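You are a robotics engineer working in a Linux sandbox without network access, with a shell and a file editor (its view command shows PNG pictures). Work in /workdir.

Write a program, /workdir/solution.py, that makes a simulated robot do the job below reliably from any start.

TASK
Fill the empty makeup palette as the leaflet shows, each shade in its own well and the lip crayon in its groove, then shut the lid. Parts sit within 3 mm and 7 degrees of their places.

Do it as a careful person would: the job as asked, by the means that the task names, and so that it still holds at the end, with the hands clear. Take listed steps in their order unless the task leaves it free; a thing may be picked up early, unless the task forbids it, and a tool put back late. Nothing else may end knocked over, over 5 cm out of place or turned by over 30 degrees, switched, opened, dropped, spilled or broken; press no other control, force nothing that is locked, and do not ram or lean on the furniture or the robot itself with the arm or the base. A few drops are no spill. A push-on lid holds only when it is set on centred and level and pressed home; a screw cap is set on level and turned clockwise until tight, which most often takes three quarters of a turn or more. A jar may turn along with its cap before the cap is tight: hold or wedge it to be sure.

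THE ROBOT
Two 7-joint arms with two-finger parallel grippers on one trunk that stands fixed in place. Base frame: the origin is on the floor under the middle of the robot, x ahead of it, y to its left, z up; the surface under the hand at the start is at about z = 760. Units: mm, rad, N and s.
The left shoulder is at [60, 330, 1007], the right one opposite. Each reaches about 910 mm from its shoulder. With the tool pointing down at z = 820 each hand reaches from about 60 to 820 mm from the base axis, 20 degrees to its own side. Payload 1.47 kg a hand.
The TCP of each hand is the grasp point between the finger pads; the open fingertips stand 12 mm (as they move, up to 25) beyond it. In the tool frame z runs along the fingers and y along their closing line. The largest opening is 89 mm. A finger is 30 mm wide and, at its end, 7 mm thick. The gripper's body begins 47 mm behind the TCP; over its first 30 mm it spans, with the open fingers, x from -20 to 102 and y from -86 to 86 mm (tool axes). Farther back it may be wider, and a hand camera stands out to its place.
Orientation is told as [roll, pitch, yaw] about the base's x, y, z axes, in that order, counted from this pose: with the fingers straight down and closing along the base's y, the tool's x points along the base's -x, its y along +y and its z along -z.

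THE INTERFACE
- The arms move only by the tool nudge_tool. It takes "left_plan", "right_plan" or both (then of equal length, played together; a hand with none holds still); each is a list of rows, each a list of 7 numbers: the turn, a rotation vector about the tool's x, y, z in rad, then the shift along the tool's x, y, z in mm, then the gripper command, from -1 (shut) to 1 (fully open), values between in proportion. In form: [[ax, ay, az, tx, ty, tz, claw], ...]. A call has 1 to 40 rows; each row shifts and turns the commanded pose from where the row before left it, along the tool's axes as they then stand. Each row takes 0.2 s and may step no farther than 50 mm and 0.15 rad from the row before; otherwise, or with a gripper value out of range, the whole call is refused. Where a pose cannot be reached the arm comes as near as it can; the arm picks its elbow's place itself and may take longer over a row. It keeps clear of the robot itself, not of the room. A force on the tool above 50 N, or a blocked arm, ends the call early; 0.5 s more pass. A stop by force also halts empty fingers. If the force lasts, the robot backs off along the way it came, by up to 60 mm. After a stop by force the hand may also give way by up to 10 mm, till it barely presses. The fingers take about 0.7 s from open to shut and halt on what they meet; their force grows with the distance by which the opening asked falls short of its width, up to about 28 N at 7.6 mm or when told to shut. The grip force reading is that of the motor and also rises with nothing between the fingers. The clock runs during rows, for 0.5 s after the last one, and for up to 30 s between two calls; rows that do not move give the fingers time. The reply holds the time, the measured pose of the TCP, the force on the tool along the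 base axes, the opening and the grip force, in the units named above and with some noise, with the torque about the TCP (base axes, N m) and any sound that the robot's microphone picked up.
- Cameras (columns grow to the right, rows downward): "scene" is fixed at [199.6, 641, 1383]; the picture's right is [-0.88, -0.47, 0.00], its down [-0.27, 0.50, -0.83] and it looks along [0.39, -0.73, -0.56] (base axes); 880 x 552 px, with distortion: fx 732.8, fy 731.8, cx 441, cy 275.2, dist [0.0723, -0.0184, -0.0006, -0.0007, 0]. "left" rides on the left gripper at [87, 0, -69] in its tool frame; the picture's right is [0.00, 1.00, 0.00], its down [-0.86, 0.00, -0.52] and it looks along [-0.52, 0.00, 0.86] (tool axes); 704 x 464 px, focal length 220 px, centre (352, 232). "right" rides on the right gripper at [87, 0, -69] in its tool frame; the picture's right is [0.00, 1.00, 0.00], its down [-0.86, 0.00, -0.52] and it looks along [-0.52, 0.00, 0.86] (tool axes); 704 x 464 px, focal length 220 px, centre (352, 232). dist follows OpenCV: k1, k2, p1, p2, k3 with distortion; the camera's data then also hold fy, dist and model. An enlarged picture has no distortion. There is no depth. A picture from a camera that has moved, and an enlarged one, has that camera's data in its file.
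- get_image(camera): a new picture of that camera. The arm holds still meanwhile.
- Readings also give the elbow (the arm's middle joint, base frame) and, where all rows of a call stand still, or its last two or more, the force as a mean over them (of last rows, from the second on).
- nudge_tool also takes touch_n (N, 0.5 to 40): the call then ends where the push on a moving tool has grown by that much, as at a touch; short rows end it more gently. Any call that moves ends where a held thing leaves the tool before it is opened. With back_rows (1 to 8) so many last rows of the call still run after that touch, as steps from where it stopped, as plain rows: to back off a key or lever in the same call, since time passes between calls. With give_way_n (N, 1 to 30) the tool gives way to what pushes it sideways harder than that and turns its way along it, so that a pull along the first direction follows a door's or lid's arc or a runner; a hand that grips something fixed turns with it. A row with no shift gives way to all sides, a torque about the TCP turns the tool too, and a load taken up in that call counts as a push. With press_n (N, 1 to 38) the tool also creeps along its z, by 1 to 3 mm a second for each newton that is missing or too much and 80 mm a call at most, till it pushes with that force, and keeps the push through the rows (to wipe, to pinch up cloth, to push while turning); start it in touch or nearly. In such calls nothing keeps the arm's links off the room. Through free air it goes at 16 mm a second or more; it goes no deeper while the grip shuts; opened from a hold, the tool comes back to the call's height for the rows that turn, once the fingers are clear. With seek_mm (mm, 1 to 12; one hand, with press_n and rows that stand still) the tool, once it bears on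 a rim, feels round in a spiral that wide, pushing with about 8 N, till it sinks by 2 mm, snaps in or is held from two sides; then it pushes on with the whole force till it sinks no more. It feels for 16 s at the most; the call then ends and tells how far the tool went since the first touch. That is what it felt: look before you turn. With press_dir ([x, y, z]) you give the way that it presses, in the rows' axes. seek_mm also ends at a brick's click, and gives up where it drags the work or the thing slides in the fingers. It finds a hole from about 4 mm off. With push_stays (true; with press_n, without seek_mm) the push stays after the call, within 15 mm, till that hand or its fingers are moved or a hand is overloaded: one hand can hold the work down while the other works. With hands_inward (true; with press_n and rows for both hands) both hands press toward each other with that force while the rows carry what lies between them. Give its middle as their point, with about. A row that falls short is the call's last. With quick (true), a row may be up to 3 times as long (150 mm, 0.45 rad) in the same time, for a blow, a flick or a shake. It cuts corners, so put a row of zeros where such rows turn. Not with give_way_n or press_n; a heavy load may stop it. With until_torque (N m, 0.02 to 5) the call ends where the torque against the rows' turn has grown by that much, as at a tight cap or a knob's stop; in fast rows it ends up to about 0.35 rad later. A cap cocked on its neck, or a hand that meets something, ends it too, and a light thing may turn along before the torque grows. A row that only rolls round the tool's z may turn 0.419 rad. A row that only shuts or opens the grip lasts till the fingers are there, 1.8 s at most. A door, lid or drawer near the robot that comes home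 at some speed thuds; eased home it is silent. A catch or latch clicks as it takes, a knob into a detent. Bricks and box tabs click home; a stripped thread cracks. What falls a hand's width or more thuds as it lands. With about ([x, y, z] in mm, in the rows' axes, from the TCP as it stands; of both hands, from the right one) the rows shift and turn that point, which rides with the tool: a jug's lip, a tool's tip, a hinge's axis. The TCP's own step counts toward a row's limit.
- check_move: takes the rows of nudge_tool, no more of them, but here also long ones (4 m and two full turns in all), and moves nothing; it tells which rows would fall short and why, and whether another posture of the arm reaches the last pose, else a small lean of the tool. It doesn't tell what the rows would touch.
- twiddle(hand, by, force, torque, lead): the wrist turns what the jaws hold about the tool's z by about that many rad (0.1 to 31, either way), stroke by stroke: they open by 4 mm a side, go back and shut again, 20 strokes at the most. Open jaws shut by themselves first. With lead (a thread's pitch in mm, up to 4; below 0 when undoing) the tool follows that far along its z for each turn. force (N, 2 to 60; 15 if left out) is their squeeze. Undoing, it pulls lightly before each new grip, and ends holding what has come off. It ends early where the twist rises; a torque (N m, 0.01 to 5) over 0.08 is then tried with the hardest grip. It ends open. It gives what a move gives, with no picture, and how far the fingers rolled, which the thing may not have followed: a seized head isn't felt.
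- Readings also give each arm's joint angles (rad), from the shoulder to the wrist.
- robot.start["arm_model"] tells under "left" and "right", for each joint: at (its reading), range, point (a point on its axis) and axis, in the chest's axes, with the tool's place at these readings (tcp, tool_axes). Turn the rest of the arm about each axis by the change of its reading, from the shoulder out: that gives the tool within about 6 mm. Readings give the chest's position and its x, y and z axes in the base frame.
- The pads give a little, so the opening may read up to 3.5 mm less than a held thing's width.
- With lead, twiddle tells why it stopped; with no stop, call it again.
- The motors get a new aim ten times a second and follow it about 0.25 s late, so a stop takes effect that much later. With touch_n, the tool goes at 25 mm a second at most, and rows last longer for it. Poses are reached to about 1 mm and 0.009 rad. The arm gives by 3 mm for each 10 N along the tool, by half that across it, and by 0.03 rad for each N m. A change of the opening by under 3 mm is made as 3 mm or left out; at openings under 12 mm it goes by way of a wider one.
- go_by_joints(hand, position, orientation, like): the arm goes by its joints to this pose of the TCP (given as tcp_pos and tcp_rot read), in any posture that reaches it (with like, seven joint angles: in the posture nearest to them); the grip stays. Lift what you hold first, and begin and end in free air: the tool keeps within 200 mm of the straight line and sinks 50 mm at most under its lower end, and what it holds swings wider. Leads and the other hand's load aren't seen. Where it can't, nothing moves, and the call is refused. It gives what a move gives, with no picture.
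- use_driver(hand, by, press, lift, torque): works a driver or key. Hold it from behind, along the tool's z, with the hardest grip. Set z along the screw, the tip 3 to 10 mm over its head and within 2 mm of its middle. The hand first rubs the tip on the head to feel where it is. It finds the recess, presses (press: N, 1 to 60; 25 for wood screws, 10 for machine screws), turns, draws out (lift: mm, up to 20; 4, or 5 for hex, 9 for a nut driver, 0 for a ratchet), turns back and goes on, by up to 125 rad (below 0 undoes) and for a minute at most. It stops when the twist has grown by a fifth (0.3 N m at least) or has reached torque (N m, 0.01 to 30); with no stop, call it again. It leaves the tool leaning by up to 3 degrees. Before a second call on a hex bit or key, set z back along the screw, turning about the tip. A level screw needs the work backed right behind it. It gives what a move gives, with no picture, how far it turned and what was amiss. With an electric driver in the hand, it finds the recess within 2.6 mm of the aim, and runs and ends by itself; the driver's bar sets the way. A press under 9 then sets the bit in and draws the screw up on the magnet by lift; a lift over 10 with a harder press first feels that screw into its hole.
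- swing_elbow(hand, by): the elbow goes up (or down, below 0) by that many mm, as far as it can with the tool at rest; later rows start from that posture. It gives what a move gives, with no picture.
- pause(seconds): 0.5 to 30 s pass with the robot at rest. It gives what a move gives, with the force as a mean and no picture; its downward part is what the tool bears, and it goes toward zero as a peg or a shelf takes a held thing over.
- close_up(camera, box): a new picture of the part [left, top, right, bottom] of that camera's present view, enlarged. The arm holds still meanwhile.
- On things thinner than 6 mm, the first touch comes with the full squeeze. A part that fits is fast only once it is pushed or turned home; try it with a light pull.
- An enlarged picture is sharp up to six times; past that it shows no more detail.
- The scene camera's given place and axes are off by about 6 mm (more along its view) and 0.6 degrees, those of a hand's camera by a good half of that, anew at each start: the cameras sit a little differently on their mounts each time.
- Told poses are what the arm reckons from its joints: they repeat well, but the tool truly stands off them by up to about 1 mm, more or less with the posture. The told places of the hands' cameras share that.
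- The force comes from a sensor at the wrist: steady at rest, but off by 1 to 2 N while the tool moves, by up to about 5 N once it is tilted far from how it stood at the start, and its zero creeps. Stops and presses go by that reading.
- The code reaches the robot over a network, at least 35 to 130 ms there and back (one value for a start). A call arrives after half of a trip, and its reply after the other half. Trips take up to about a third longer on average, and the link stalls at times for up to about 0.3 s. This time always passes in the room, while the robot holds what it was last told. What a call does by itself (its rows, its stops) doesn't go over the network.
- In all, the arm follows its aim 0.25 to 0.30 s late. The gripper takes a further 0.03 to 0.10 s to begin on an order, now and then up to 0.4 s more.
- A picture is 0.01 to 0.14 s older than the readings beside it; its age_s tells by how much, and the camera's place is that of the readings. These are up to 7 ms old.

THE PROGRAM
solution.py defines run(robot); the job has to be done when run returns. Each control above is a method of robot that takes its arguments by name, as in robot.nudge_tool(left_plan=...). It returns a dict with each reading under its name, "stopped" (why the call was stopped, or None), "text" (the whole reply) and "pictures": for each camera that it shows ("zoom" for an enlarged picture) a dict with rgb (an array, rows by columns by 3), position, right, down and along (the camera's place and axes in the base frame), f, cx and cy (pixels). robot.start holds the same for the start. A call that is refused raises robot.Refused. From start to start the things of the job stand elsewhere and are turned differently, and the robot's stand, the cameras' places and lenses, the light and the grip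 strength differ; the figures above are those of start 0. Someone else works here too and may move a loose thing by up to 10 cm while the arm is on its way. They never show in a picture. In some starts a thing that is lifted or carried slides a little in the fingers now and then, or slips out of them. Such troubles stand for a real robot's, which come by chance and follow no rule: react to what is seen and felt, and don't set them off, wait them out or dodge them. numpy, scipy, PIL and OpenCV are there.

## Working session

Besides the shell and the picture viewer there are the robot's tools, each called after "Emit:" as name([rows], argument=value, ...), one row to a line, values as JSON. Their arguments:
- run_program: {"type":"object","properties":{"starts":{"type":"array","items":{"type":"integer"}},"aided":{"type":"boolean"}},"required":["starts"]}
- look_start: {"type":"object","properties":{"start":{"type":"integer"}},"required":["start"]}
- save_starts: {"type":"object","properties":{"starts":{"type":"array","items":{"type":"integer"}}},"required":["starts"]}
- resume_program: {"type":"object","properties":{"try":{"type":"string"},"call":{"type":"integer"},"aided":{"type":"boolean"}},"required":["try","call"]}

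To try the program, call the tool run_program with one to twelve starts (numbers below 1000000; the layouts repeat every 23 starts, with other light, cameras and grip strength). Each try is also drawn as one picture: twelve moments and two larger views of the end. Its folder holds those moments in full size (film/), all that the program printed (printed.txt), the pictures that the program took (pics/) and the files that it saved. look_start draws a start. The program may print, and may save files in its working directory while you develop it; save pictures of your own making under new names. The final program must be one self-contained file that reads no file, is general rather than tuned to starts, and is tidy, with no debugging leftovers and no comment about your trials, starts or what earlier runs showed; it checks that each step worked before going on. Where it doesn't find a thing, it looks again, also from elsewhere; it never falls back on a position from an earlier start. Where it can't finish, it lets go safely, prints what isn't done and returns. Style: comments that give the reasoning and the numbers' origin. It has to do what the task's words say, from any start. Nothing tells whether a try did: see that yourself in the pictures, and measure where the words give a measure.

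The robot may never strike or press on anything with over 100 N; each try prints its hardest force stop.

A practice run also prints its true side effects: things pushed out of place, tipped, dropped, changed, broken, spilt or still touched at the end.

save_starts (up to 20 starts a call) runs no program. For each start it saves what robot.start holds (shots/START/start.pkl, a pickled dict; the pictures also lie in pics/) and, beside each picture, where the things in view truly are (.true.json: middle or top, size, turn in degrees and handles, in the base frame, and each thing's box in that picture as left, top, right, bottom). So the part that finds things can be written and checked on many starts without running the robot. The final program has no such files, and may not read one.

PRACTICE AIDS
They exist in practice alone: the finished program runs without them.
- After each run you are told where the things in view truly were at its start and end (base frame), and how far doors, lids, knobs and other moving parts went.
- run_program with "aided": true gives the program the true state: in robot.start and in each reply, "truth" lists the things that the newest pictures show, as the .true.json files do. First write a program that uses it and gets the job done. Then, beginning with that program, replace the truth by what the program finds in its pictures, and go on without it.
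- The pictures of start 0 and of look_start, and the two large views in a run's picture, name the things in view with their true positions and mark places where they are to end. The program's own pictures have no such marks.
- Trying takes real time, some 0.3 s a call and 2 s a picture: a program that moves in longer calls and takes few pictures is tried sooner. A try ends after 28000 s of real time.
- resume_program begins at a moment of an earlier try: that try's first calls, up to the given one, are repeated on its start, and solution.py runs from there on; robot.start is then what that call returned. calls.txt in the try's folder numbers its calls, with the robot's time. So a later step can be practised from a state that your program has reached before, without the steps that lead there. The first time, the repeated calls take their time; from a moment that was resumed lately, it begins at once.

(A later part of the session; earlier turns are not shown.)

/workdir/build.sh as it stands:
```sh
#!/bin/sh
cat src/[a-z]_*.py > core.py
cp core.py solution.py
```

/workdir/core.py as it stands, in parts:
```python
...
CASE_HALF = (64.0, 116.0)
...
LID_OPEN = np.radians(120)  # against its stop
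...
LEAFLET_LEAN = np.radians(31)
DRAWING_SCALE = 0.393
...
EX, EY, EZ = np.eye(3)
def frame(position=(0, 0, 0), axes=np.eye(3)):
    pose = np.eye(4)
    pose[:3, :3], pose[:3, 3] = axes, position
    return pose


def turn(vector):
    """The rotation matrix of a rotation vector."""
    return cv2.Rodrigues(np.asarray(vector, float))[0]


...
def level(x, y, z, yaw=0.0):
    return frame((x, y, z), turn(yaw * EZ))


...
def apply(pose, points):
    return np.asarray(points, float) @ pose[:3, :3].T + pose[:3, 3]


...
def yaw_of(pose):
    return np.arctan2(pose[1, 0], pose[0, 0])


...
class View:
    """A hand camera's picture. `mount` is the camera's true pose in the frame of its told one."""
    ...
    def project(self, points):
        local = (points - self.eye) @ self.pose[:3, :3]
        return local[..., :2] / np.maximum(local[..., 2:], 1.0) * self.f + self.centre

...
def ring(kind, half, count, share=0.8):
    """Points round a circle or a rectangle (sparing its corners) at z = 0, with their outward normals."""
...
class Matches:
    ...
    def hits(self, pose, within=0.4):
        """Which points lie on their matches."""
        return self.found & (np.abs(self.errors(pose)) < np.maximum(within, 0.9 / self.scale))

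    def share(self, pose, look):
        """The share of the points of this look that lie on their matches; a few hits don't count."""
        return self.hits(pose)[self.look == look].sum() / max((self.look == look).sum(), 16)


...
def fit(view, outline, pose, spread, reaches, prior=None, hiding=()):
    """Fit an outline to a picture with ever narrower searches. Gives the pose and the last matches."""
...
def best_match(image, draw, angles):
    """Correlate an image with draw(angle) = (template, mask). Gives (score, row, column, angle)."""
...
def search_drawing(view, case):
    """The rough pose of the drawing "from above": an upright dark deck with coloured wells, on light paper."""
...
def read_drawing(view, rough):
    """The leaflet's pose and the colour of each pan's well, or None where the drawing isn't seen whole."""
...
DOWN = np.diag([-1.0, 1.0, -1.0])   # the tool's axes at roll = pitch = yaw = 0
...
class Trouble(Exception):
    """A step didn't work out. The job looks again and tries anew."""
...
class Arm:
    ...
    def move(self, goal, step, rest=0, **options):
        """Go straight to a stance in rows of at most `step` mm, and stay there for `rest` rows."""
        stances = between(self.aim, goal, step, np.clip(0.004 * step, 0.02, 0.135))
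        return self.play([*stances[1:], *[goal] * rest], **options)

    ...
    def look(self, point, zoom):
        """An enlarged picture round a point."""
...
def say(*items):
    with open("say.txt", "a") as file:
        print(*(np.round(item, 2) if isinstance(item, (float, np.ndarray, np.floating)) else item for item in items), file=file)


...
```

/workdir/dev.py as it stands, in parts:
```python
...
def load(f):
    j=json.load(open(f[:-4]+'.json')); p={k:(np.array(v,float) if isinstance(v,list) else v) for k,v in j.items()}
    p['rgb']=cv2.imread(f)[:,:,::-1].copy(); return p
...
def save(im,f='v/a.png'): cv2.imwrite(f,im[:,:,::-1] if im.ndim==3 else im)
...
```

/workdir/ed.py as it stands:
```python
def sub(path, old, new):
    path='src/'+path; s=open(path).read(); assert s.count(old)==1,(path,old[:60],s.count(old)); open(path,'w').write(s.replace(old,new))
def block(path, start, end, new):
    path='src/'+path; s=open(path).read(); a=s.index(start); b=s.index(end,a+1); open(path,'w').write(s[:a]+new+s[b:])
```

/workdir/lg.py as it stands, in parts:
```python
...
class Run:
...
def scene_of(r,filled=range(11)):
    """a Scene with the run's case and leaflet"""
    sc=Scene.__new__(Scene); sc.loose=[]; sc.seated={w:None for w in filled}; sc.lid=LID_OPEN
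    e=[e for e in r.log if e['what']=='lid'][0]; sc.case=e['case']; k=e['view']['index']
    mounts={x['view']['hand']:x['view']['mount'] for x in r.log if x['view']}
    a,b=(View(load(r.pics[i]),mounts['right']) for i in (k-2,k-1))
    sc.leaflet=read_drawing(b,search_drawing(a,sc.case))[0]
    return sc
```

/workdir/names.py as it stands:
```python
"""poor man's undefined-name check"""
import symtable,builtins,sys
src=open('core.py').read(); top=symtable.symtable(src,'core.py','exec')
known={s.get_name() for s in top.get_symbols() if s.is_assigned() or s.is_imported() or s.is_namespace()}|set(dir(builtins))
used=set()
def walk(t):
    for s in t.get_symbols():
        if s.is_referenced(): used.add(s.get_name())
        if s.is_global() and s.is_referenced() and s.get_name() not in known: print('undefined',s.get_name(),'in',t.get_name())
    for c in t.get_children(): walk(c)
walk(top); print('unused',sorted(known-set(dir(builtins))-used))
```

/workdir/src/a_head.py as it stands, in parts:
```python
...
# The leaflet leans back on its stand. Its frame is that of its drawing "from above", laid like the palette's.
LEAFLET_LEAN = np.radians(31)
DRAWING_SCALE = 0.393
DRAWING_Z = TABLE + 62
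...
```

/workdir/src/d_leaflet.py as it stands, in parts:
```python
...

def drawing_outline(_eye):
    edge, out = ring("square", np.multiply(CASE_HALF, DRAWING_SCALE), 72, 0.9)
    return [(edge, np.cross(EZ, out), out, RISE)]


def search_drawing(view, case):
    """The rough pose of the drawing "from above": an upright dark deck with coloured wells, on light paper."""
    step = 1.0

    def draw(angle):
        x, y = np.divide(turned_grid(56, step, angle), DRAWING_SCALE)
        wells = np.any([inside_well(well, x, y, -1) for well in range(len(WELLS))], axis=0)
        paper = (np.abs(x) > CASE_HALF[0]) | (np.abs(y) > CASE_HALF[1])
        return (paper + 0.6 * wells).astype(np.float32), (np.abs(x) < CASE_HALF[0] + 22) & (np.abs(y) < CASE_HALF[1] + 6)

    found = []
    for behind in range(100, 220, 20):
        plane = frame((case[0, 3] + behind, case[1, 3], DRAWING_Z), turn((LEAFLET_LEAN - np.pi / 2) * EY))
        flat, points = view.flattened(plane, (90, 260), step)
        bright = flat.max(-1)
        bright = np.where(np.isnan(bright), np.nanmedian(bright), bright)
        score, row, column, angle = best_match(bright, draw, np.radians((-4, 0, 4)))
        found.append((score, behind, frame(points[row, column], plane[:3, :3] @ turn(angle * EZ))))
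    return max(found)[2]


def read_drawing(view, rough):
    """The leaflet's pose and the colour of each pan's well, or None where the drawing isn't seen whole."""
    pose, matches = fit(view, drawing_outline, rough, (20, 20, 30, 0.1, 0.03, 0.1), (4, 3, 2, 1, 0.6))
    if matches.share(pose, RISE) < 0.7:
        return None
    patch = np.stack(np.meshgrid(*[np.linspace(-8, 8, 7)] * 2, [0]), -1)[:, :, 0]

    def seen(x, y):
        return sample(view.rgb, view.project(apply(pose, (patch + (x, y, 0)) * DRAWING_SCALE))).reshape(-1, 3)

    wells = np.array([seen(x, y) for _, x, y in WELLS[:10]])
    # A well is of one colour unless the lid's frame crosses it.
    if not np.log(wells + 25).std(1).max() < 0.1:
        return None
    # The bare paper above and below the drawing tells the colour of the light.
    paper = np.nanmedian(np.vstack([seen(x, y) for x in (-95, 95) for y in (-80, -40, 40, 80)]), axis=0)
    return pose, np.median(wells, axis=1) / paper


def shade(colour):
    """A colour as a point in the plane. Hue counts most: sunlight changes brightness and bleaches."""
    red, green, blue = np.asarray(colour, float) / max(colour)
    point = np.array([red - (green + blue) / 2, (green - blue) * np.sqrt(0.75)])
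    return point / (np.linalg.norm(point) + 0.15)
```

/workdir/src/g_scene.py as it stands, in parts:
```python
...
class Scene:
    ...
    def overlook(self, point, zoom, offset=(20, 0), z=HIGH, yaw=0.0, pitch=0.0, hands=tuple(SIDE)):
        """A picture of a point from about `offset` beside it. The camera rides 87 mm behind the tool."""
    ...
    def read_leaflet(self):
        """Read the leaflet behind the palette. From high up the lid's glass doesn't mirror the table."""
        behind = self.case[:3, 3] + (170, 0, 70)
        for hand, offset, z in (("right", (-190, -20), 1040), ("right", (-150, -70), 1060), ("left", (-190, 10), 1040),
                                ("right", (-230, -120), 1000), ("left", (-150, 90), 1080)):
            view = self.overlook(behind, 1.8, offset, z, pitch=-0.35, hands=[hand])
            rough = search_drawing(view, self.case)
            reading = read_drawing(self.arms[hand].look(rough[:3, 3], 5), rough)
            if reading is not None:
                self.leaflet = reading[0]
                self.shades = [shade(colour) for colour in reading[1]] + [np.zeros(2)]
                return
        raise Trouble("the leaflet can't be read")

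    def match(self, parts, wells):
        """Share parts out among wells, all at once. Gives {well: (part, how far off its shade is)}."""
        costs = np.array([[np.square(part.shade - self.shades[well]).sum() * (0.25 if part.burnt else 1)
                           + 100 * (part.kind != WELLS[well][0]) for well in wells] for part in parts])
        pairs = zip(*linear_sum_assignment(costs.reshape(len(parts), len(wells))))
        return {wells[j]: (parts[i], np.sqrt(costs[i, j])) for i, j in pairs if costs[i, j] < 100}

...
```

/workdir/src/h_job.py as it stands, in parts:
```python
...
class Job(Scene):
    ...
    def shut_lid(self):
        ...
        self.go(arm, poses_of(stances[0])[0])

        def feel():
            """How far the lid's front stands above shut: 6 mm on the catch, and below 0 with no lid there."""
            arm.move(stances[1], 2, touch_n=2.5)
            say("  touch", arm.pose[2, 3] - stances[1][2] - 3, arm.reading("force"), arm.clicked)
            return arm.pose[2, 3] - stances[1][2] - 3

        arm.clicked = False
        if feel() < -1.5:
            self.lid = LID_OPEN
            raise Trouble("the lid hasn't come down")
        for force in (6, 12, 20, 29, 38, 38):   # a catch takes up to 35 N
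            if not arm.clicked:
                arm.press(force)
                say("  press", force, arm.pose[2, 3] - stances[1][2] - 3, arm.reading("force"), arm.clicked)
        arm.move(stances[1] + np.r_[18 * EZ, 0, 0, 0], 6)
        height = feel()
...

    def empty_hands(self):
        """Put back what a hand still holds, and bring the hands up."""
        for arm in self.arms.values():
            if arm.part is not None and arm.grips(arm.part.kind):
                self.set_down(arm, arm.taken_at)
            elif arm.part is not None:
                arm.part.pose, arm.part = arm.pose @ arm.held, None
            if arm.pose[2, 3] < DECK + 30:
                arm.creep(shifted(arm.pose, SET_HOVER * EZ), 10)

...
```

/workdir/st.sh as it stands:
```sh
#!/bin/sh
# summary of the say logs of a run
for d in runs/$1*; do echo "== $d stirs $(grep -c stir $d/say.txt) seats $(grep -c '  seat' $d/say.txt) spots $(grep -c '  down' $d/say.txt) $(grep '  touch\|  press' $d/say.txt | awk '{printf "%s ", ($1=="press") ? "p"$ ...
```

```bash
cd /workdir && cat > t_l.py <<'EOF'
from lg import *
LEAN=frame(axes=turn((LEAFLET_LEAN - np.pi / 2) * EY))
def outline(_eye):
    edge, out = ring("square", np.multiply(CASE_HALF, DRAWING_SCALE), 72, 0.9)
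    return [(apply(LEAN,edge), apply(LEAN,np.cross(EZ, out)), apply(LEAN,out), RISE)]
for n in sorted(glob.glob('runs/02[3-7]*'))+glob.glob('runs/022*'):
    n=n[5:]
    try:
        r=Run(n); e=[e for e in r.log if e['what']=='lid'][0]
    except Exception as x: continue
    case=e['case']; k=e['view']['index']
    mounts={x['view']['hand']:x['view']['mount'] for x in r.log if x['view']}
    a,b=(View(load(r.pics[i]),mounts['right']) for i in (k-2,k-1))
    rough=search_drawing(a,case); rd=read_drawing(b,rough)
    if rd is None: print(n,'none'); continue
    p=rd[0]
    q,m=fit(b,outline,level(*p[:3,3]),(20,20,20,1e-3,0.03,0.1),(4,3,2,1,.6))
    Q=q@LEAN
    print(n,'case',case[:2,3],round(np.degrees(yaw_of(case)),1),'| free',p[:3,3]-case[:3,3],'yaw',round(np.degrees(np.arctan2(-p[0,1],p[1,1])),1),'roll',round(np.degrees(p[2,1]),1),'lean',round(np.degrees(np.arcsin(p[2,2])),1),
      '| level',q[:3,3]-case[:3,3],round(np.degrees(np.arctan2(-Q[0,1],Q[1,1])),1),round(np.degrees(np.arcsin(Q[2,2])),1),round(m.share(q,RISE),2), 'foot',apply(p,(-72,310,0))-apply(Q,(-72,310,0)))
EOF
python3 t_l.py
```

```text
023_start0 case [637.06 -20.81] 0.0 | free [147.46 -75.77  42.56] yaw 0.6 roll 0.6 lean 31.2 | level [147.93 -75.8   42.13] 0.0 31.5 0.94 foot [-3.41  0.2   3.24]
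023_start1 case [711.97 -55.86] 179.1 | free [123.   -91.36  42.61] yaw 0.5 roll 0.6 lean 31.0 | level [123.54 -91.45  42.06] -0.0 31.2 1.0 foot [-3.13  0.32  3.38]
023_start2 case [536.96  80.52] 0.1 | free [147.86 -76.02  42.7 ] yaw 0.8 roll 0.7 lean 31.1 | level [148.43 -76.06  42.16] 0.1 31.4 1.0 foot [-4.19  0.26  4.11]
023_start3 case [637.38  30.52] 0.1 | free [147.75 -76.09  42.21] yaw 0.8 roll 0.8 lean 31.4 | level [148.41 -76.14  41.59] 0.0 31.8 1.0 foot [-4.83  0.24  4.45]
023_start5 case [536.83 -69.92] -0.1 | free [147.62 -76.45  42.  ] yaw 0.7 roll 0.8 lean 31.3 | level [148.26 -76.49  41.42] -0.1 31.7 1.0 foot [-4.64  0.28  4.45]
023_start6 case [ 637.38 -120.03] 0.0 | free [147.98 -76.28  42.3 ] yaw 0.9 roll 0.7 lean 31.3 | level [148.61 -76.33  41.72] 0.2 31.5 1.0 foot [-4.16  0.28  4.11]
024_start0 case [637.03 -20.72] 0.0 | free [147.62 -76.    42.29] yaw 0.7 roll 0.8 lean 31.5 | level [148.25 -76.04  41.73] -0.1 31.9 1.0 foot [-4.7   0.29  4.64]
025_start3 case [637.36  30.34] 0.1 | free [148.52 -76.12  41.94] yaw 0.5 roll 0.4 lean 31.4 | level [148.83 -76.14  41.65] 0.1 31.5 1.0 foot [-2.13  0.16  2.16]
025_start7 case [536.71  30.05] 0.0 | free [147.66 -76.51  41.66] yaw 0.6 roll 0.6 lean 31.2 | level [148.27 -76.57  41.11] -0.0 31.6 0.99 foot [-3.87  0.25  3.69]
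025_start8 case [ 636.8  -120.82] -0.1 | free [146.74 -75.97  43.47] yaw 1.2 roll 1.2 lean 31.6 | level [147.72 -76.04  42.58] -0.1 32.3 1.0 foot [-7.59  0.32  6.88]
025_start9 case [637.46  79.66] 0.1 | free [147.67 -76.03  43.62] yaw 1.0 roll 0.9 lean 31.4 | level [148.39 -76.07  42.99] -0.0 31.8 1.0 foot [-5.68  0.27  5.25]
026_start9 case [637.44  79.78] 0.1 | free [147.39 -76.24  43.77] yaw 1.1 roll 1.0 lean 31.4 | level [148.29 -76.29  42.98] -0.0 31.9 0.96 foot [-6.52  0.31  6.08]
027_start10 case [587.31  29.9 ] 0.0 | free [147.34 -75.6   43.13] yaw 0.9 roll 0.7 lean 31.2 | level [147.97 -75.65  42.55] 0.2 31.5 1.0 foot [-4.12  0.26  4.06]
027_start11 case [637.17 -71.2 ] -0.0 | free [148.35 -76.59  42.43] yaw 0.6 roll 0.5 lean 31.4 | level [148.75 -76.61  42.06] 0.1 31.6 1.0 foot [-3.02  0.18  2.87]
027_start12 case [687.94 -68.89] 0.1 | free [148.61 -75.68  44.01] yaw 1.1 roll 0.9 lean 31.2 | level [149.37 -75.73  43.32] 0.1 31.7 1.0 foot [-5.59  0.3   5.34]
027_start13 case [678.69 -62.61] 0.9 | free [156.58 -83.26  41.53] yaw 2.8 roll 2.4 lean 32.2 | level [160.19 -83.7   38.69] -0.0 31.8 0.74 foot [-19.26   0.45  16.02]
027_start14 case [636.62  79.62] 0.1 | free [147.55 -75.31  42.72] yaw 1.0 roll 0.8 lean 31.5 | level [148.23 -75.35  42.11] 0.2 31.9 0.97 foot [-4.94  0.26  4.73]
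027_start15 case [586.7  -20.25] 0.3 | free [147.75 -54.35  42.25] yaw 0.6 roll 0.5 lean 31.5 | level [148.03 -54.34  41.99] 0.2 31.7 0.96 foot [-2.66  0.15  2.65]
022_start4 case [714.35 -75.51] -178.5 | free [121.1  -71.16  42.77] yaw 0.7 roll 0.6 lean 31.2 | level [121.5  -71.17  42.36] 0.1 31.5 0.99 foot [-3.1   0.21  3.23]
```

```bash
cd /workdir && cat ed.py && cp src/d_leaflet.py /tmp/d_old.py && python3 - <<'EOF'
from ed import *
sub('a_head.py','''LEAFLET_LEAN = np.radians(31)
''','''LEAFLET_LEAN = np.radians(31.5)
''')
sub('d_leaflet.py','''def drawing_outline(_eye):
    edge, out = ring("square", np.multiply(CASE_HALF, DRAWING_SCALE), 72, 0.9)
    return [(edge, np.cross(EZ, out), out, RISE)]
''','''LEANING = frame(axes=turn((LEAFLET_LEAN - np.pi / 2) * EY))     # the leaflet's frame in an upright one


def drawing_outline(_eye):
    """In the upright frame: a fit that keeps the leaflet's foot level tells its yaw far better than a free one."""
    edge, out = ring("square", np.multiply(CASE_HALF, DRAWING_SCALE), 72, 0.9)
    return [(apply(LEANING, edge), apply(LEANING, np.cross(EZ, out)), apply(LEANING, out), RISE)]
''')
sub('d_leaflet.py','''    """The rough pose of the drawing "from above": an upright dark deck with coloured wells, on light paper."""''','''    """The rough place of the drawing "from above": an upright dark deck with coloured wells, on light paper."""''')
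sub('d_leaflet.py','''        plane = frame((case[0, 3] + behind, case[1, 3], DRAWING_Z), turn((LEAFLET_LEAN - np.pi / 2) * EY))
''','''        plane = level(case[0, 3] + behind, case[1, 3], DRAWING_Z) @ LEANING
''')
sub('d_leaflet.py','''        score, row, column, angle = best_match(bright, draw, np.radians((-4, 0, 4)))
        found.append((score, behind, frame(points[row, column], plane[:3, :3] @ turn(angle * EZ))))
    return max(found)[2]
''','''        score, row, column, _ = best_match(bright, draw, np.radians((-4, 0, 4)))
        found.append((score, behind, points[row, column]))
    return max(found)[2]
''')
sub('d_leaflet.py','''def read_drawing(view, rough):''','''def read_drawing(view, place):''')
sub('d_leaflet.py','''    pose, matches = fit(view, drawing_outline, rough, (20, 20, 30, 0.1, 0.03, 0.1), (4, 3, 2, 1, 0.6))
    if matches.share(pose, RISE) < 0.7:
        return None
''','''    upright, matches = fit(view, drawing_outline, frame(place), (30, 20, 20, 1e-3, 0.02, 0.1), (4, 3, 2, 1, 0.6))
    if matches.share(upright, RISE) < 0.7:
        return None
    pose = upright @ LEANING
''')
sub('g_scene.py','''            rough = search_drawing(view, self.case)
            reading = read_drawing(self.arms[hand].look(rough[:3, 3], 5), rough)
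''','''            place = search_drawing(view, self.case)
            reading = read_drawing(self.arms[hand].look(place, 5), place)
''')
EOF
./build.sh; cat > t_l.py <<'EOF'
from lg import *
import sys
for n in sorted(glob.glob('runs/02[3-9]*'))+glob.glob('runs/022*'):
    n=n[5:]
    try:
        r=Run(n); e=[e for e in r.log if e['what']=='lid'][0]
    except Exception as x: continue
    case=e['case']; k=e['view']['index']
    mounts={x['view']['hand']:x['view']['mount'] for x in r.log if x['view']}
    a,b=(View(load(r.pics[i]),mounts['right']) for i in (k-2,k-1))
    rough=search_drawing(a,case); rd=read_drawing(b,rough)
    q,m=fit(b,drawing_outline,frame(rough),(30, 20, 20, 1e-3, 0.02, 0.1), (4, 3, 2, 1, 0.6))
    if rd is None: print(n,'none',m.share(q,RISE)); continue
    p=rd[0]
    print(n,'case',case[:2,3],round(np.degrees(yaw_of(case)),1),'rough',rough-p[:3,3],p[:3,3]-case[:3,3],'yaw',round(np.degrees(np.arctan2(-p[0,1],p[1,1])),1),'lean',round(np.degrees(np.arcsin(p[2,2])),1),round(m.share(q,RISE),2))
    if '13' in n:
        from PIL import Image
        im=b.rgb.astype(np.uint8).copy(); im=cv2.resize(im,None,fx=2,fy=2)
        for pt,h in zip(b.project(apply(q,m.points)),m.hits(q)): cv2.circle(im,tuple(((pt+.5)*2).astype(int)),2,(0,255,0) if h else (255,0,0),-1)
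        Image.fromarray(im[::-1,::-1]).save('v/a.png')
EOF
python3 t_l.py
```

```text
def sub(path, old, new):
    path='src/'+path; s=open(path).read(); assert s.count(old)==1,(path,old[:60],s.count(old)); open(path,'w').write(s.replace(old,new))
def block(path, start, end, new):
    path='src/'+path; s=open(path).read(); a=s.index(start); b=s.index(end,a+1); open(path,'w').write(s[:a]+new+s[b:])
023_start0 case [637.06 -20.81] 0.0 rough [-4.85  0.8   5.03] [147.99 -75.8   42.08] yaw 0.0 lean 31.6 0.94
023_start1 case [711.97 -55.86] 179.1 rough [-2.04  0.47  2.56] [123.6  -91.47  41.99] yaw -0.0 lean 31.4 1.0
023_start2 case [536.96  80.52] 0.1 rough [-5.31  1.06  4.95] [148.45 -76.06  42.16] yaw 0.1 lean 31.6 0.99
023_start3 case [637.38  30.52] 0.1 rough [-5.29  1.14  5.53] [148.42 -76.14  41.58] yaw -0.0 lean 31.8 1.0
023_start5 case [536.83 -69.92] -0.1 rough [-5.13  1.49  5.7 ] [148.27 -76.49  41.42] yaw -0.1 lean 31.7 1.0
023_start6 case [ 637.38 -120.03] 0.0 rough [ 7.21 -1.66 -6.54] [148.61 -76.34  41.72] yaw 0.2 lean 31.6 1.0
024_start0 case [637.03 -20.72] 0.0 rough [-5.17  1.05  5.43] [148.31 -76.05  41.68] yaw -0.1 lean 31.8 0.99
025_start3 case [637.36  30.34] 0.1 rough [ 6.94 -1.86 -6.42] [148.88 -76.14  41.6 ] yaw 0.1 lean 31.6 1.0
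025_start7 case [536.71  30.05] 0.0 rough [-5.14  1.57  6.  ] [148.28 -76.57  41.12] yaw -0.0 lean 31.6 1.0
025_start8 case [ 636.8  -120.82] -0.1 rough [-4.56  1.03  4.52] [147.69 -76.03  42.6 ] yaw -0.1 lean 32.2 1.0
025_start9 case [637.46  79.66] 0.1 rough [-4.73  1.07  4.98] [148.39 -76.07  42.99] yaw -0.0 lean 31.9 1.0
026_start9 case [637.44  79.78] 0.1 rough [-4.62  1.29  4.98] [148.27 -76.29  42.99] yaw -0.0 lean 31.9 0.97
027_start10 case [587.31  29.9 ] 0.0 rough [-4.84  0.65  4.57] [147.98 -75.65  42.54] yaw 0.2 lean 31.7 1.0
027_start11 case [637.17 -71.2 ] -0.0 rough [-5.66  1.62  5.08] [148.79 -76.62  42.03] yaw 0.1 lean 31.7 1.0
027_start12 case [687.94 -68.89] 0.1 rough [-5.2   1.73  5.51] [149.38 -75.73  43.31] yaw 0.1 lean 31.8 1.0
027_start13 case [678.69 -62.61] 0.9 rough [-2.02  0.74  0.93] [160.45 -83.74  38.51] yaw -0.1 lean 31.8 0.74
027_start14 case [636.62  79.62] 0.1 rough [-5.11  1.36  5.02] [148.24 -75.36  42.1 ] yaw 0.2 lean 31.9 0.97
027_start15 case [586.7  -20.25] 0.3 rough [-4.91  0.33  5.13] [148.04 -54.33  41.98] yaw 0.1 lean 31.7 0.97
022_start4 case [714.35 -75.51] -178.5 rough [-0.51  0.18  1.39] [121.56 -71.18  42.32] yaw 0.1 lean 31.5 1.0
```

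View /workdir/v/a.png

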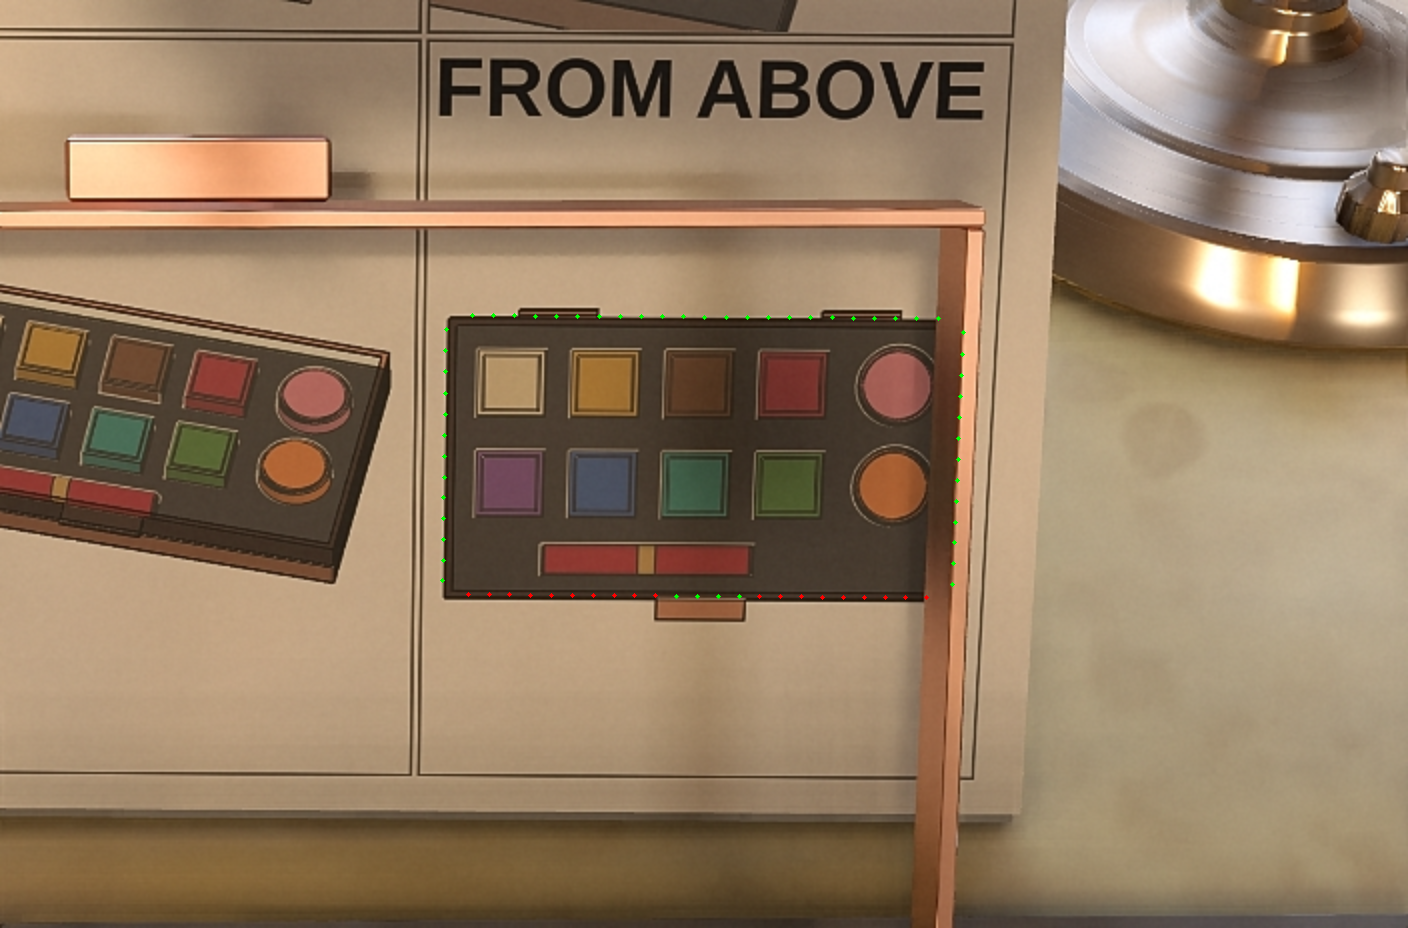

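```bash
cd /workdir && cat src/d_leaflet.py | head -60
```

```text
# ---------------------------------------------------------------------------------------------
# Reading the leaflet
# ---------------------------------------------------------------------------------------------

LEANING = frame(axes=turn((LEAFLET_LEAN - np.pi / 2) * EY))     # the leaflet's frame in an upright one


def drawing_outline(_eye):
    """In the upright frame: a fit that keeps the leaflet's foot level tells its yaw far better than a free one."""
    edge, out = ring("square", np.multiply(CASE_HALF, DRAWING_SCALE), 72, 0.9)
    return [(apply(LEANING, edge), apply(LEANING, np.cross(EZ, out)), apply(LEANING, out), RISE)]


def search_drawing(view, case):
    """The rough place of the drawing "from above": an upright dark deck with coloured wells, on light paper."""
    step = 1.0

    def draw(angle):
        x, y = np.divide(turned_grid(56, step, angle), DRAWING_SCALE)
        wells = np.any([inside_well(well, x, y, -1) for well in range(len(WELLS))], axis=0)
        paper = (np.abs(x) > CASE_HALF[0]) | (np.abs(y) > CASE_HALF[1])
        return (paper + 0.6 * wells).astype(np.float32), (np.abs(x) < CASE_HALF[0] + 22) & (np.abs(y) < CASE_HALF[1] + 6)

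    found = []
    for behind in range(100, 220, 20):
        plane = level(case[0, 3] + behind, case[1, 3], DRAWING_Z) @ LEANING
        flat, points = view.flattened(plane, (90, 260), step)
        bright = flat.max(-1)
        bright = np.where(np.isnan(bright), np.nanmedian(bright), bright)
        score, row, column, _ = best_match(bright, draw, np.radians((-4, 0, 4)))
        found.append((score, behind, points[row, column]))
    return max(found)[2]


def read_drawing(view, place):
    """The leaflet's pose and the colour of each pan's well, or None where the drawing isn't seen whole."""
    upright, matches = fit(view, drawing_outline, frame(place), (30, 20, 20, 1e-3, 0.02, 0.1), (4, 3, 2, 1, 0.6))
    if matches.share(upright, RISE) < 0.7:
        return None
    pose = upright @ LEANING
    patch = np.stack(np.meshgrid(*[np.linspace(-8, 8, 7)] * 2, [0]), -1)[:, :, 0]

    def seen(x, y):
        return sample(view.rgb, view.project(apply(pose, (patch + (x, y, 0)) * DRAWING_SCALE))).reshape(-1, 3)

    wells = np.array([seen(x, y) for _, x, y in WELLS[:10]])
    # A well is of one colour unless the lid's frame crosses it.
    if not np.log(wells + 25).std(1).max() < 0.1:
        return None
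    # The bare paper above and below the drawing tells the colour of the light.
    paper = np.nanmedian(np.vstack([seen(x, y) for x in (-95, 95) for y in (-80, -40, 40, 80)]), axis=0)
    return pose, np.median(wells, axis=1) / paper


def shade(colour):
    """A colour as a point in the plane. Hue counts most: sunlight changes brightness and bleaches."""
    red, green, blue = np.asarray(colour, float) / max(colour)
    point = np.array([red - (green + blue) / 2, (green - blue) * np.sqrt(0.75)])
```

```bash
cd /workdir && python3 - <<'EOF'
from ed import *
sub('d_leaflet.py','''    """The leaflet's pose and the colour of each pan's well, or None where the drawing isn't seen whole."""''',
'''    """(share of the outline that fits, the leaflet's pose, each pan's colour), or None where a well isn't seen."""''')
sub('d_leaflet.py','''    if matches.share(upright, RISE) < 0.7:
        return None
    pose = upright @ LEANING
''','''    share, pose = matches.share(upright, RISE), upright @ LEANING
''')
sub('d_leaflet.py','''    if not np.log(wells + 25).std(1).max() < 0.1:
''','''    if share < 0.7 or not np.log(wells + 25).std(1).max() < 0.1:
''')
sub('d_leaflet.py','''    return pose, np.median(wells, axis=1) / paper''','''    return share, pose, np.median(wells, axis=1) / paper''')
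block('g_scene.py','''        behind = self.case[:3, 3] + (170, 0, 70)''','''    def match(self''','''        behind = self.case[:3, 3] + (170, 0, 70)
        best = None
        for hand, offset, z in (("right", (-190, -20), 1040), ("right", (-150, -70), 1060), ("left", (-190, 10), 1040),
                                ("right", (-230, -120), 1000), ("left", (-150, 90), 1080)):
            place = search_drawing(self.overlook(behind, 1.8, offset, z, pitch=-0.35, hands=[hand]), self.case)
            reading = read_drawing(self.arms[hand].look(place, 5), place)
            say("  leaflet", reading and reading[0], reading and reading[1][:3, 3] - self.case[:3, 3])
            best = max(filter(None, (best, reading)), key=lambda found: found[0], default=None)
            if best and best[0] > 0.88:     # with less, the lid's frame covers one edge of the drawing
                break
        if best is None:
            raise Trouble("the leaflet can't be read")
        _, self.leaflet, colours = best
        self.shades = [shade(colour) for colour in colours] + [np.zeros(2)]

''')
block('h_job.py','''        arm.clicked = False
        if feel()''','''    def empty_hands''','''        arm.clicked, unloaded = False, arm.reading("force")[2]
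        if feel() < -1.5:
            self.lid = LID_OPEN
            raise Trouble("the lid hasn't come down")
        # Each step adds about 5 N through the arm's give, and a catch takes up to 35 N. A press by force
        # would strike the lid as the catch gives way; this one eases off.
        for _ in range(14):
            if arm.clicked or arm.reading("force")[2] - unloaded > 41:
                break
            stopped = arm.move(arm.aim - np.r_[1.3 * EZ, 0, 0, 0], 2)
            say("  press", arm.pose[2, 3] - stances[1][2] - 3, arm.reading("force"), arm.clicked, stopped)
        arm.move(stances[1] + np.r_[18 * EZ, 0, 0, 0], 6)
        height = feel()
        arm.move(stances[0], 15)
        if not -1.5 < height < 4.2:
            raise Trouble("the catch hasn't taken")

''')
sub('h_job.py','''            """How far the lid's front stands above shut: 6 mm on the catch, and below 0 with no lid there."""''',
'''            """How high the lid's front is felt: about 1.5 mm shut, 6.5 on the catch, below 0 with no lid there."""''')
EOF
sed -i 's/sc.leaflet=read_drawing(b,search_drawing(a,sc.case))\[0\]/sc.leaflet=read_drawing(b,search_drawing(a,sc.case))[1]/' lg.py
sed -i 's/{printf "%s ", ($1=="press") ? "p"$2 : $2}/{printf "%s ", ($1=="press") ? "p"$5 : $2}/' st.sh
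./build.sh && python3 names.py; python3 t_k.py | head -24
```

```text
unused []
[678.69 -62.61 780.  ] [ 839.14 -146.34  818.51] -0.1285869545605126
look_at/recover [755.77 178.6  772.18] 23.34665263731658 square
look_at/recover [755.68 178.42 772.25] 23.40226995976784 square
look_at/recover [755.83 178.43 771.98] 23.252814117085496 square
left -0.12 1.98 0.7 {}
left -0.12 3.55 0.1 {}
left 0.12 5.12 0.7 {}
left 0.12 0.41 0.1 {}
left -0.24 1.98 0.0 {}
left -0.24 3.55 0.0 {}
left 0.24 5.12 0.0 {}
left 0.24 0.41 0.0 {}
left -0.36 1.98 0.0 {}
left -0.36 3.55 0.0 {}
left 0.36 5.12 0.0 {}
left 0.36 0.41 0.0 {}
left -0.5 1.98 0.0 {}
left -0.5 3.55 0.0 {}
left 0.5 5.12 0.0 {}
left 0.5 0.41 0.0 {}
[[  0.53   0.    -0.85 893.59]
 [ -0.     1.     0.     5.54]
 [  0.85   0.     0.53 882.03]
 [  0.     0.     0.     1.  ]] [157.5 214.   12.5] 4.0
```

Emit:
run_program(starts=[16])

```text
start 16: the program ran to its end; ended at 622 s after 429 calls; force stops 0; side effects: none; picture: runs/028_start16/film.png
truly, at the start (base frame, mm): refill case middle [587.0, 30.0, 773.0], turned -90.0 degrees; eyeshadow refill middle [593.0, -132.0, 773.0], turned -170.0 degrees; eyeshadow refill middle [494.0, 229.0, 773.0], turned 143.0 degrees; eyeshadow refill middle [516.0, -209.0, 773.0], turned -11.0 degrees; eyeshadow refill middle [529.0, 315.0, 770.0], turned -56.0 degrees; eyeshadow refill middle [439.0, -57.0, 773.0], turned 160.0 degrees; eyeshadow refill middle [647.0, 281.0, 773.0], turned -46.0 degrees; eyeshadow refill middle [487.0, 14.0, 773.0], turned -88.0 degrees; eyeshadow refill middle [533.0, -150.0, 773.0], turned 58.0 degrees; blush refill middle [425.0, 277.0, 773.0], turned -52.0 degrees; blush refill middle [435.0, -195.0, 773.0], turned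 -22.0 degrees; lip crayon middle [452.0, 104.0, 773.0], turned -40.0 degrees; project board middle [552.0, 30.0, 765.0], turned -90.0 degrees; refill case lid middle [696.0, 30.0, 833.0], turned to 120.0 degrees (shut 0.0, open 120.0); bangle middle [589.0, 425.0, 765.0], turned -77.0 degrees
truly, at the end (base frame, mm): refill case middle [587.0, 29.0, 773.0], turned -90.0 degrees; eyeshadow refill middle [621.0, 118.0, 781.0], turned -180.0 degrees; eyeshadow refill middle [621.0, 75.0, 781.0], turned 90.0 degrees; eyeshadow refill middle [621.0, 33.0, 781.0], turned 0.0 degrees; eyeshadow refill middle [621.0, -9.0, 781.0], turned -90.0 degrees; eyeshadow refill middle [575.0, 116.0, 781.0], turned -180.0 degrees; eyeshadow refill middle [576.0, 74.0, 781.0], turned -90.0 degrees; eyeshadow refill middle [575.0, 32.0, 781.0], turned -90.0 degrees; eyeshadow refill middle [575.0, -10.0, 781.0], turned 90.0 degrees; blush refill middle [621.0, -56.0, 781.0], turned -67.0 degrees; blush refill middle [575.0, -56.0, 781.0], turned -22.0 degrees; lip crayon middle [541.0, 53.0, 781.0], turned -90.0 degrees; bangle middle [589.0, 425.0, 765.0], turned -77.0 degrees; swatch card middle [715.0, -410.0, 760.0], turned -84.0 degrees; palette lid middle [745.0, -515.0, 771.0], turned to -0.0 degrees (shut 0.0, open 135.0); brush washing bowl middle [766.0, 416.0, 789.0], turned 10.0 degrees
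truly, parts that move: refill case lid turns from 0 (shut) to 120 (open) degrees: 120 at the start, -0 to 120 on the way, -0 at the end; palette lid turns from 0 (shut) to 135 (open) degrees: -0 at the start, -0 to -0 on the way, -0 at the end; mirror light knob turns from 0 (shut) to 120 (open) degrees: 0 at the start, 0 to 0 on the way, 0 at the end
```

```bash
cd /workdir && ./st.sh 028; head -4 runs/028_start16/say.txt; tail -14 runs/028_start16/say.txt | cut -c1-170
```

```text
== runs/028_start16 stirs 7 seats 22 spots 0 6.38 p2.2] p4.5] p6.3] p7.5] p9.4] p8.8] p8.7] 1.18 
      1   not there
      1 TROUBLE the part doesn't show in the fingers
  leaflet 1.0 [148.65 -75.68  41.05]
  lid seen 120.75 0.81
  round done {0: 0.23, 1: 0.05, 2: 0.14, 3: 0.06, 4: 0.21, 5: 0.08, 6: 0.1, 7: 0.06, 8: 0.07, 9: 0.06, 10: 0.0} 11
case [586.87  30.28 780.  ] 0.16 [array([-0.72,  3.23, -4.1 ]), array([-0.19, -0.04, -4.11])]
   case [-0.48  0.98  0.15] [ 0.05  0.4  -0.05]
  seat 10 [ 0.89 -0.75  0.19] [ 0.01  0.   -0.01] 3.0
lid left [750.93  32.37 915.67   0.    -0.14  -0.33] [558.46  31.61 852.12   0.    -0.14  -0.33]
  swung None [-0.1, 0.0, 0.4]
  touch 6.38 [0.3, 0.2, 1.4] False
  press 6.18 [0.2, 0.3, 2.2] False None
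  press 5.68 [-0.8, 0.8, 4.5] False None
  press 5.18 [-1.7, 1.5, 6.3] False None
  press 4.78 [-2.0, 1.8, 7.5] False None
  press 4.38 [-2.7, 2.5, 9.4] False None
  press 2.78 [-3.0, 2.5, 8.8] False None
    ['heard: click'] 608.7
  press 1.28 [-2.7, 2.6, 8.7] True None
  touch 1.18 [0.5, -0.1, 0.9] True
```

```bash
cd /workdir && grep -n -B7 -A9 "not there\|TROUBLE" runs/028_start16/say.txt | cut -c1-170; tail -12 runs/028_start16/calls.txt
```

```text
11-   stir [0.35 0.41 0.48] [-0.7, -0.5, 2.2]
12-   case [ 0.53 -0.3  -0.17] [0.32 0.19 0.02]
13-  seat 0 [-0.98 -0.09  0.11] [-0.01  0.03  0.13] 3.0
14-well 1 [493.69 228.7  771.99] [ 0.09 -0.03] True 93.5 97.7
15-  direct 1.5 left 42.0
16-  take left [493.88 229.68 773.  ] change [-0.46  0.86  1.04] [ 1.75 -0.9   0.12] 3.0
17-    stop: stopped in row 1 (left hand): the held thing left the tool; the commanded pose is now the measured one
18:TROUBLE the part doesn't show in the fingers
19-  lid seen 120.75 0.76
20-well 1 [618.63  76.26 784.84] [ 0.12 -0.07] False 131.9 128.9
21-  direct 7.28 left 36.0
22-  by spot 7.28 left [486.79 150.41 773.  ]
23-  take left [618.93  76.06 784.28] change [ 0.18  0.44 -0.48] [-0.07  0.16  0.04] 3.0
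24-  held [-0.15  0.93 -0.95] [-0.76 -0.02  0.04] 2.79
25-   case [-0.26 -0.14  0.1 ] [ 0.13 -0.02  0.01]
26-   in [ 0.23 -0.16  0.5 ] drop 0.0
27-   case [ 0.27 -0.32  0.44] [ 0.31  0.11 -0.01]
28-  seat 1 [-0.27 -0.15 -0.05] [-0.05 -0.01  0.1 ] 3.0
29-well 2 [ 516.33 -209.17  771.53] [ 0.12 -0.07] False 157.0 164.9
30-  direct 1.3 right 42.0
31:  not there
32-well 2 [ 581.97 -193.17  771.74] [ 0.12 -0.08] False 157.0 174.0
33-  direct 1.29 right 42.0
34-  take right [ 583.34 -193.26  772.25] change [-0.11  1.38  0.5 ] [ 0.34 -0.42 -0.14] 3.0
35-  held [ 0.25 -0.25  0.3 ] [-2.1   0.09  0.06] 2.86
36-   case [ 1.35 -0.06  0.23] [ 0.09  0.12 -0.04]
37-   in [-1.98 -0.01  5.71] drop 0.0
38-   stir [-0.28 -0.11 -0.19] [2.4, -0.1, 2.1]
39-   case [-1.98 -0.1   0.52] [0.19 0.12 0.11]
40-  seat 2 [-0.03  0.02 -0.1 ] [-0.04 -0.03 -0.39] 2.97
418 606.3 s nudge_tool
419 607.1 s nudge_tool
420 607.9 s nudge_tool
421 608.7 s nudge_tool
422 609.9 s nudge_tool
423 612.2 s nudge_tool
424 613.7 s nudge_tool
425 616.9 s nudge_tool
426 618.1 s nudge_tool
427 619.3 s nudge_tool
428 620.5 s nudge_tool
429 621.7 s nudge_tool
```

```bash
cd /workdir && cp core.py solution.py && cat >> solution.py <<'EOF'


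def run(robot):
    np.set_printoptions(suppress=True, precision=2, linewidth=200)
    r = robot.start
    pose = frame(r["left_tcp_pos"], Rotation.from_euler("xyz", r["left_tcp_rot"]).as_matrix() @ DOWN)
    down = -pose[2, :3] * 2
    for i in range(14):
        r = robot.nudge_tool(left_plan=[[0, 0, 0, *down.tolist(), -1]])
        print(i, r["left_tcp_pos"], r["left_force"], r["stopped"])
        if r["left_force"][2] > 42 or r["stopped"]:
            break
    r = robot.nudge_tool(left_plan=[[0, 0, 0, *(-3 * down).tolist(), -1]] * 8)
    print(r["left_tcp_pos"], r["left_force"], r["stopped"])
EOF
```

```text
(no output)
```

Emit:
resume_program(try="028_start16", call=421)

```text
start 16: the program ran to its end; ended at 620 s after 12 calls; force stops 0; side effects: none; picture: runs/029_start16/film.png
truly, at the start (base frame, mm): refill case middle [587.0, 30.0, 773.0], turned -90.0 degrees; eyeshadow refill middle [593.0, -132.0, 773.0], turned -170.0 degrees; eyeshadow refill middle [494.0, 229.0, 773.0], turned 143.0 degrees; eyeshadow refill middle [516.0, -209.0, 773.0], turned -11.0 degrees; eyeshadow refill middle [529.0, 315.0, 770.0], turned -56.0 degrees; eyeshadow refill middle [439.0, -57.0, 773.0], turned 160.0 degrees; eyeshadow refill middle [647.0, 281.0, 773.0], turned -46.0 degrees; eyeshadow refill middle [487.0, 14.0, 773.0], turned -88.0 degrees; eyeshadow refill middle [533.0, -150.0, 773.0], turned 58.0 degrees; blush refill middle [425.0, 277.0, 773.0], turned -52.0 degrees; blush refill middle [435.0, -195.0, 773.0], turned -22.0 degrees; lip crayon middle [452.0, 104.0, 773.0], turned -40.0 degrees; project board middle [552.0, 30.0, 765.0], turned -90.0 degrees; refill case lid middle [696.0, 30.0, 833.0], turned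 to 120.0 degrees (shut 0.0, open 120.0); bangle middle [589.0, 425.0, 765.0], turned -77.0 degrees
truly, at the end (base frame, mm): refill case middle [588.0, 28.0, 773.0], turned -90.0 degrees; eyeshadow refill middle [623.0, 117.0, 781.0], turned -180.0 degrees; eyeshadow refill middle [622.0, 74.0, 781.0], turned 90.0 degrees; eyeshadow refill middle [623.0, 32.0, 781.0], turned 0.0 degrees; eyeshadow refill middle [623.0, -10.0, 781.0], turned -90.0 degrees; eyeshadow refill middle [576.0, 115.0, 781.0], turned -180.0 degrees; eyeshadow refill middle [577.0, 73.0, 781.0], turned -90.0 degrees; eyeshadow refill middle [577.0, 31.0, 781.0], turned -90.0 degrees; eyeshadow refill middle [577.0, -11.0, 781.0], turned 90.0 degrees; blush refill middle [623.0, -57.0, 781.0], turned -66.0 degrees; blush refill middle [577.0, -58.0, 781.0], turned -22.0 degrees; lip crayon middle [543.0, 52.0, 781.0], turned -90.0 degrees; refill case lid middle [587.0, 28.0, 791.0], turned to -0.0 degrees (shut 0.0, open 120.0); project board middle [552.0, 30.0, 765.0], turned -90.0 degrees; palette leaflet middle [800.0, 105.0, 893.0], turned -90.0 degrees; bangle middle [589.0, 425.0, 765.0], turned -77.0 degrees
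truly, parts that move: refill case lid turns from 0 (shut) to 120 (open) degrees: 120 at the start, -0 to 120 on the way, -0 at the end; palette lid turns from 0 (shut) to 135 (open) degrees: -0 at the start, -0 to -0 on the way, -0 at the end; mirror light knob turns from 0 (shut) to 120 (open) degrees: 0 at the start, 0 to 0 on the way, 0 at the end
0 [542.3, 27.4, 818.6] [-3.6, 3.5, 11.5] None
1 [542.4, 27.4, 818.6] [-5.2, 4.6, 14.9] None
2 [542.4, 27.1, 818.4] [-6.7, 5.8, 18.7] None
3 [542.5, 27.0, 818.4] [-8.1, 7.0, 22.2] None
4 [542.7, 26.9, 818.3] [-9.4, 7.9, 25.3] None
5 [542.8, 26.7, 818.3] [-10.1, 8.5, 27.3] None
6 [543.2, 26.6, 818.3] [-11.5, 9.8, 31.8] None
7 [543.3, 26.5, 818.3] [-11.2, 9.3, 33.0] None
8 [543.5, 26.3, 818.3] [-12.5, 10.5, 36.6] None
9 [543.6, 26.3, 818.4] [-13.9, 11.7, 40.0] None
10 [543.8, 26.1, 818.3] [-15.5, 11.8, 43.2] None
[542.5, 27.3, 841.1] [0.5, 0.2, 0.2] None
```

```bash
cd /workdir && python3 - <<'EOF'
from ed import *
sub('h_job.py','''        # Each step adds about 5 N through the arm's give, and a catch takes up to 35 N. A press by force
        # would strike the lid as the catch gives way; this one eases off.
        for _ in range(14):
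            if arm.clicked or arm.reading("force")[2] - unloaded > 41:
                break
            stopped = arm.move(arm.aim - np.r_[1.3 * EZ, 0, 0, 0], 2)
''','''        # Each 2 mm adds 3.5 N through the arm's give, and a catch takes up to 35 N. A press by force
        # would strike the lid as the catch gives way; this one eases off.
        for _ in range(16):
            if arm.clicked or arm.reading("force")[2] - unloaded > 39:
                break
            stopped = arm.move(arm.aim - np.r_[2 * EZ, 0, 0, 0], 3)
''')
EOF
./build.sh && python3 names.py
```

```text
unused []
```

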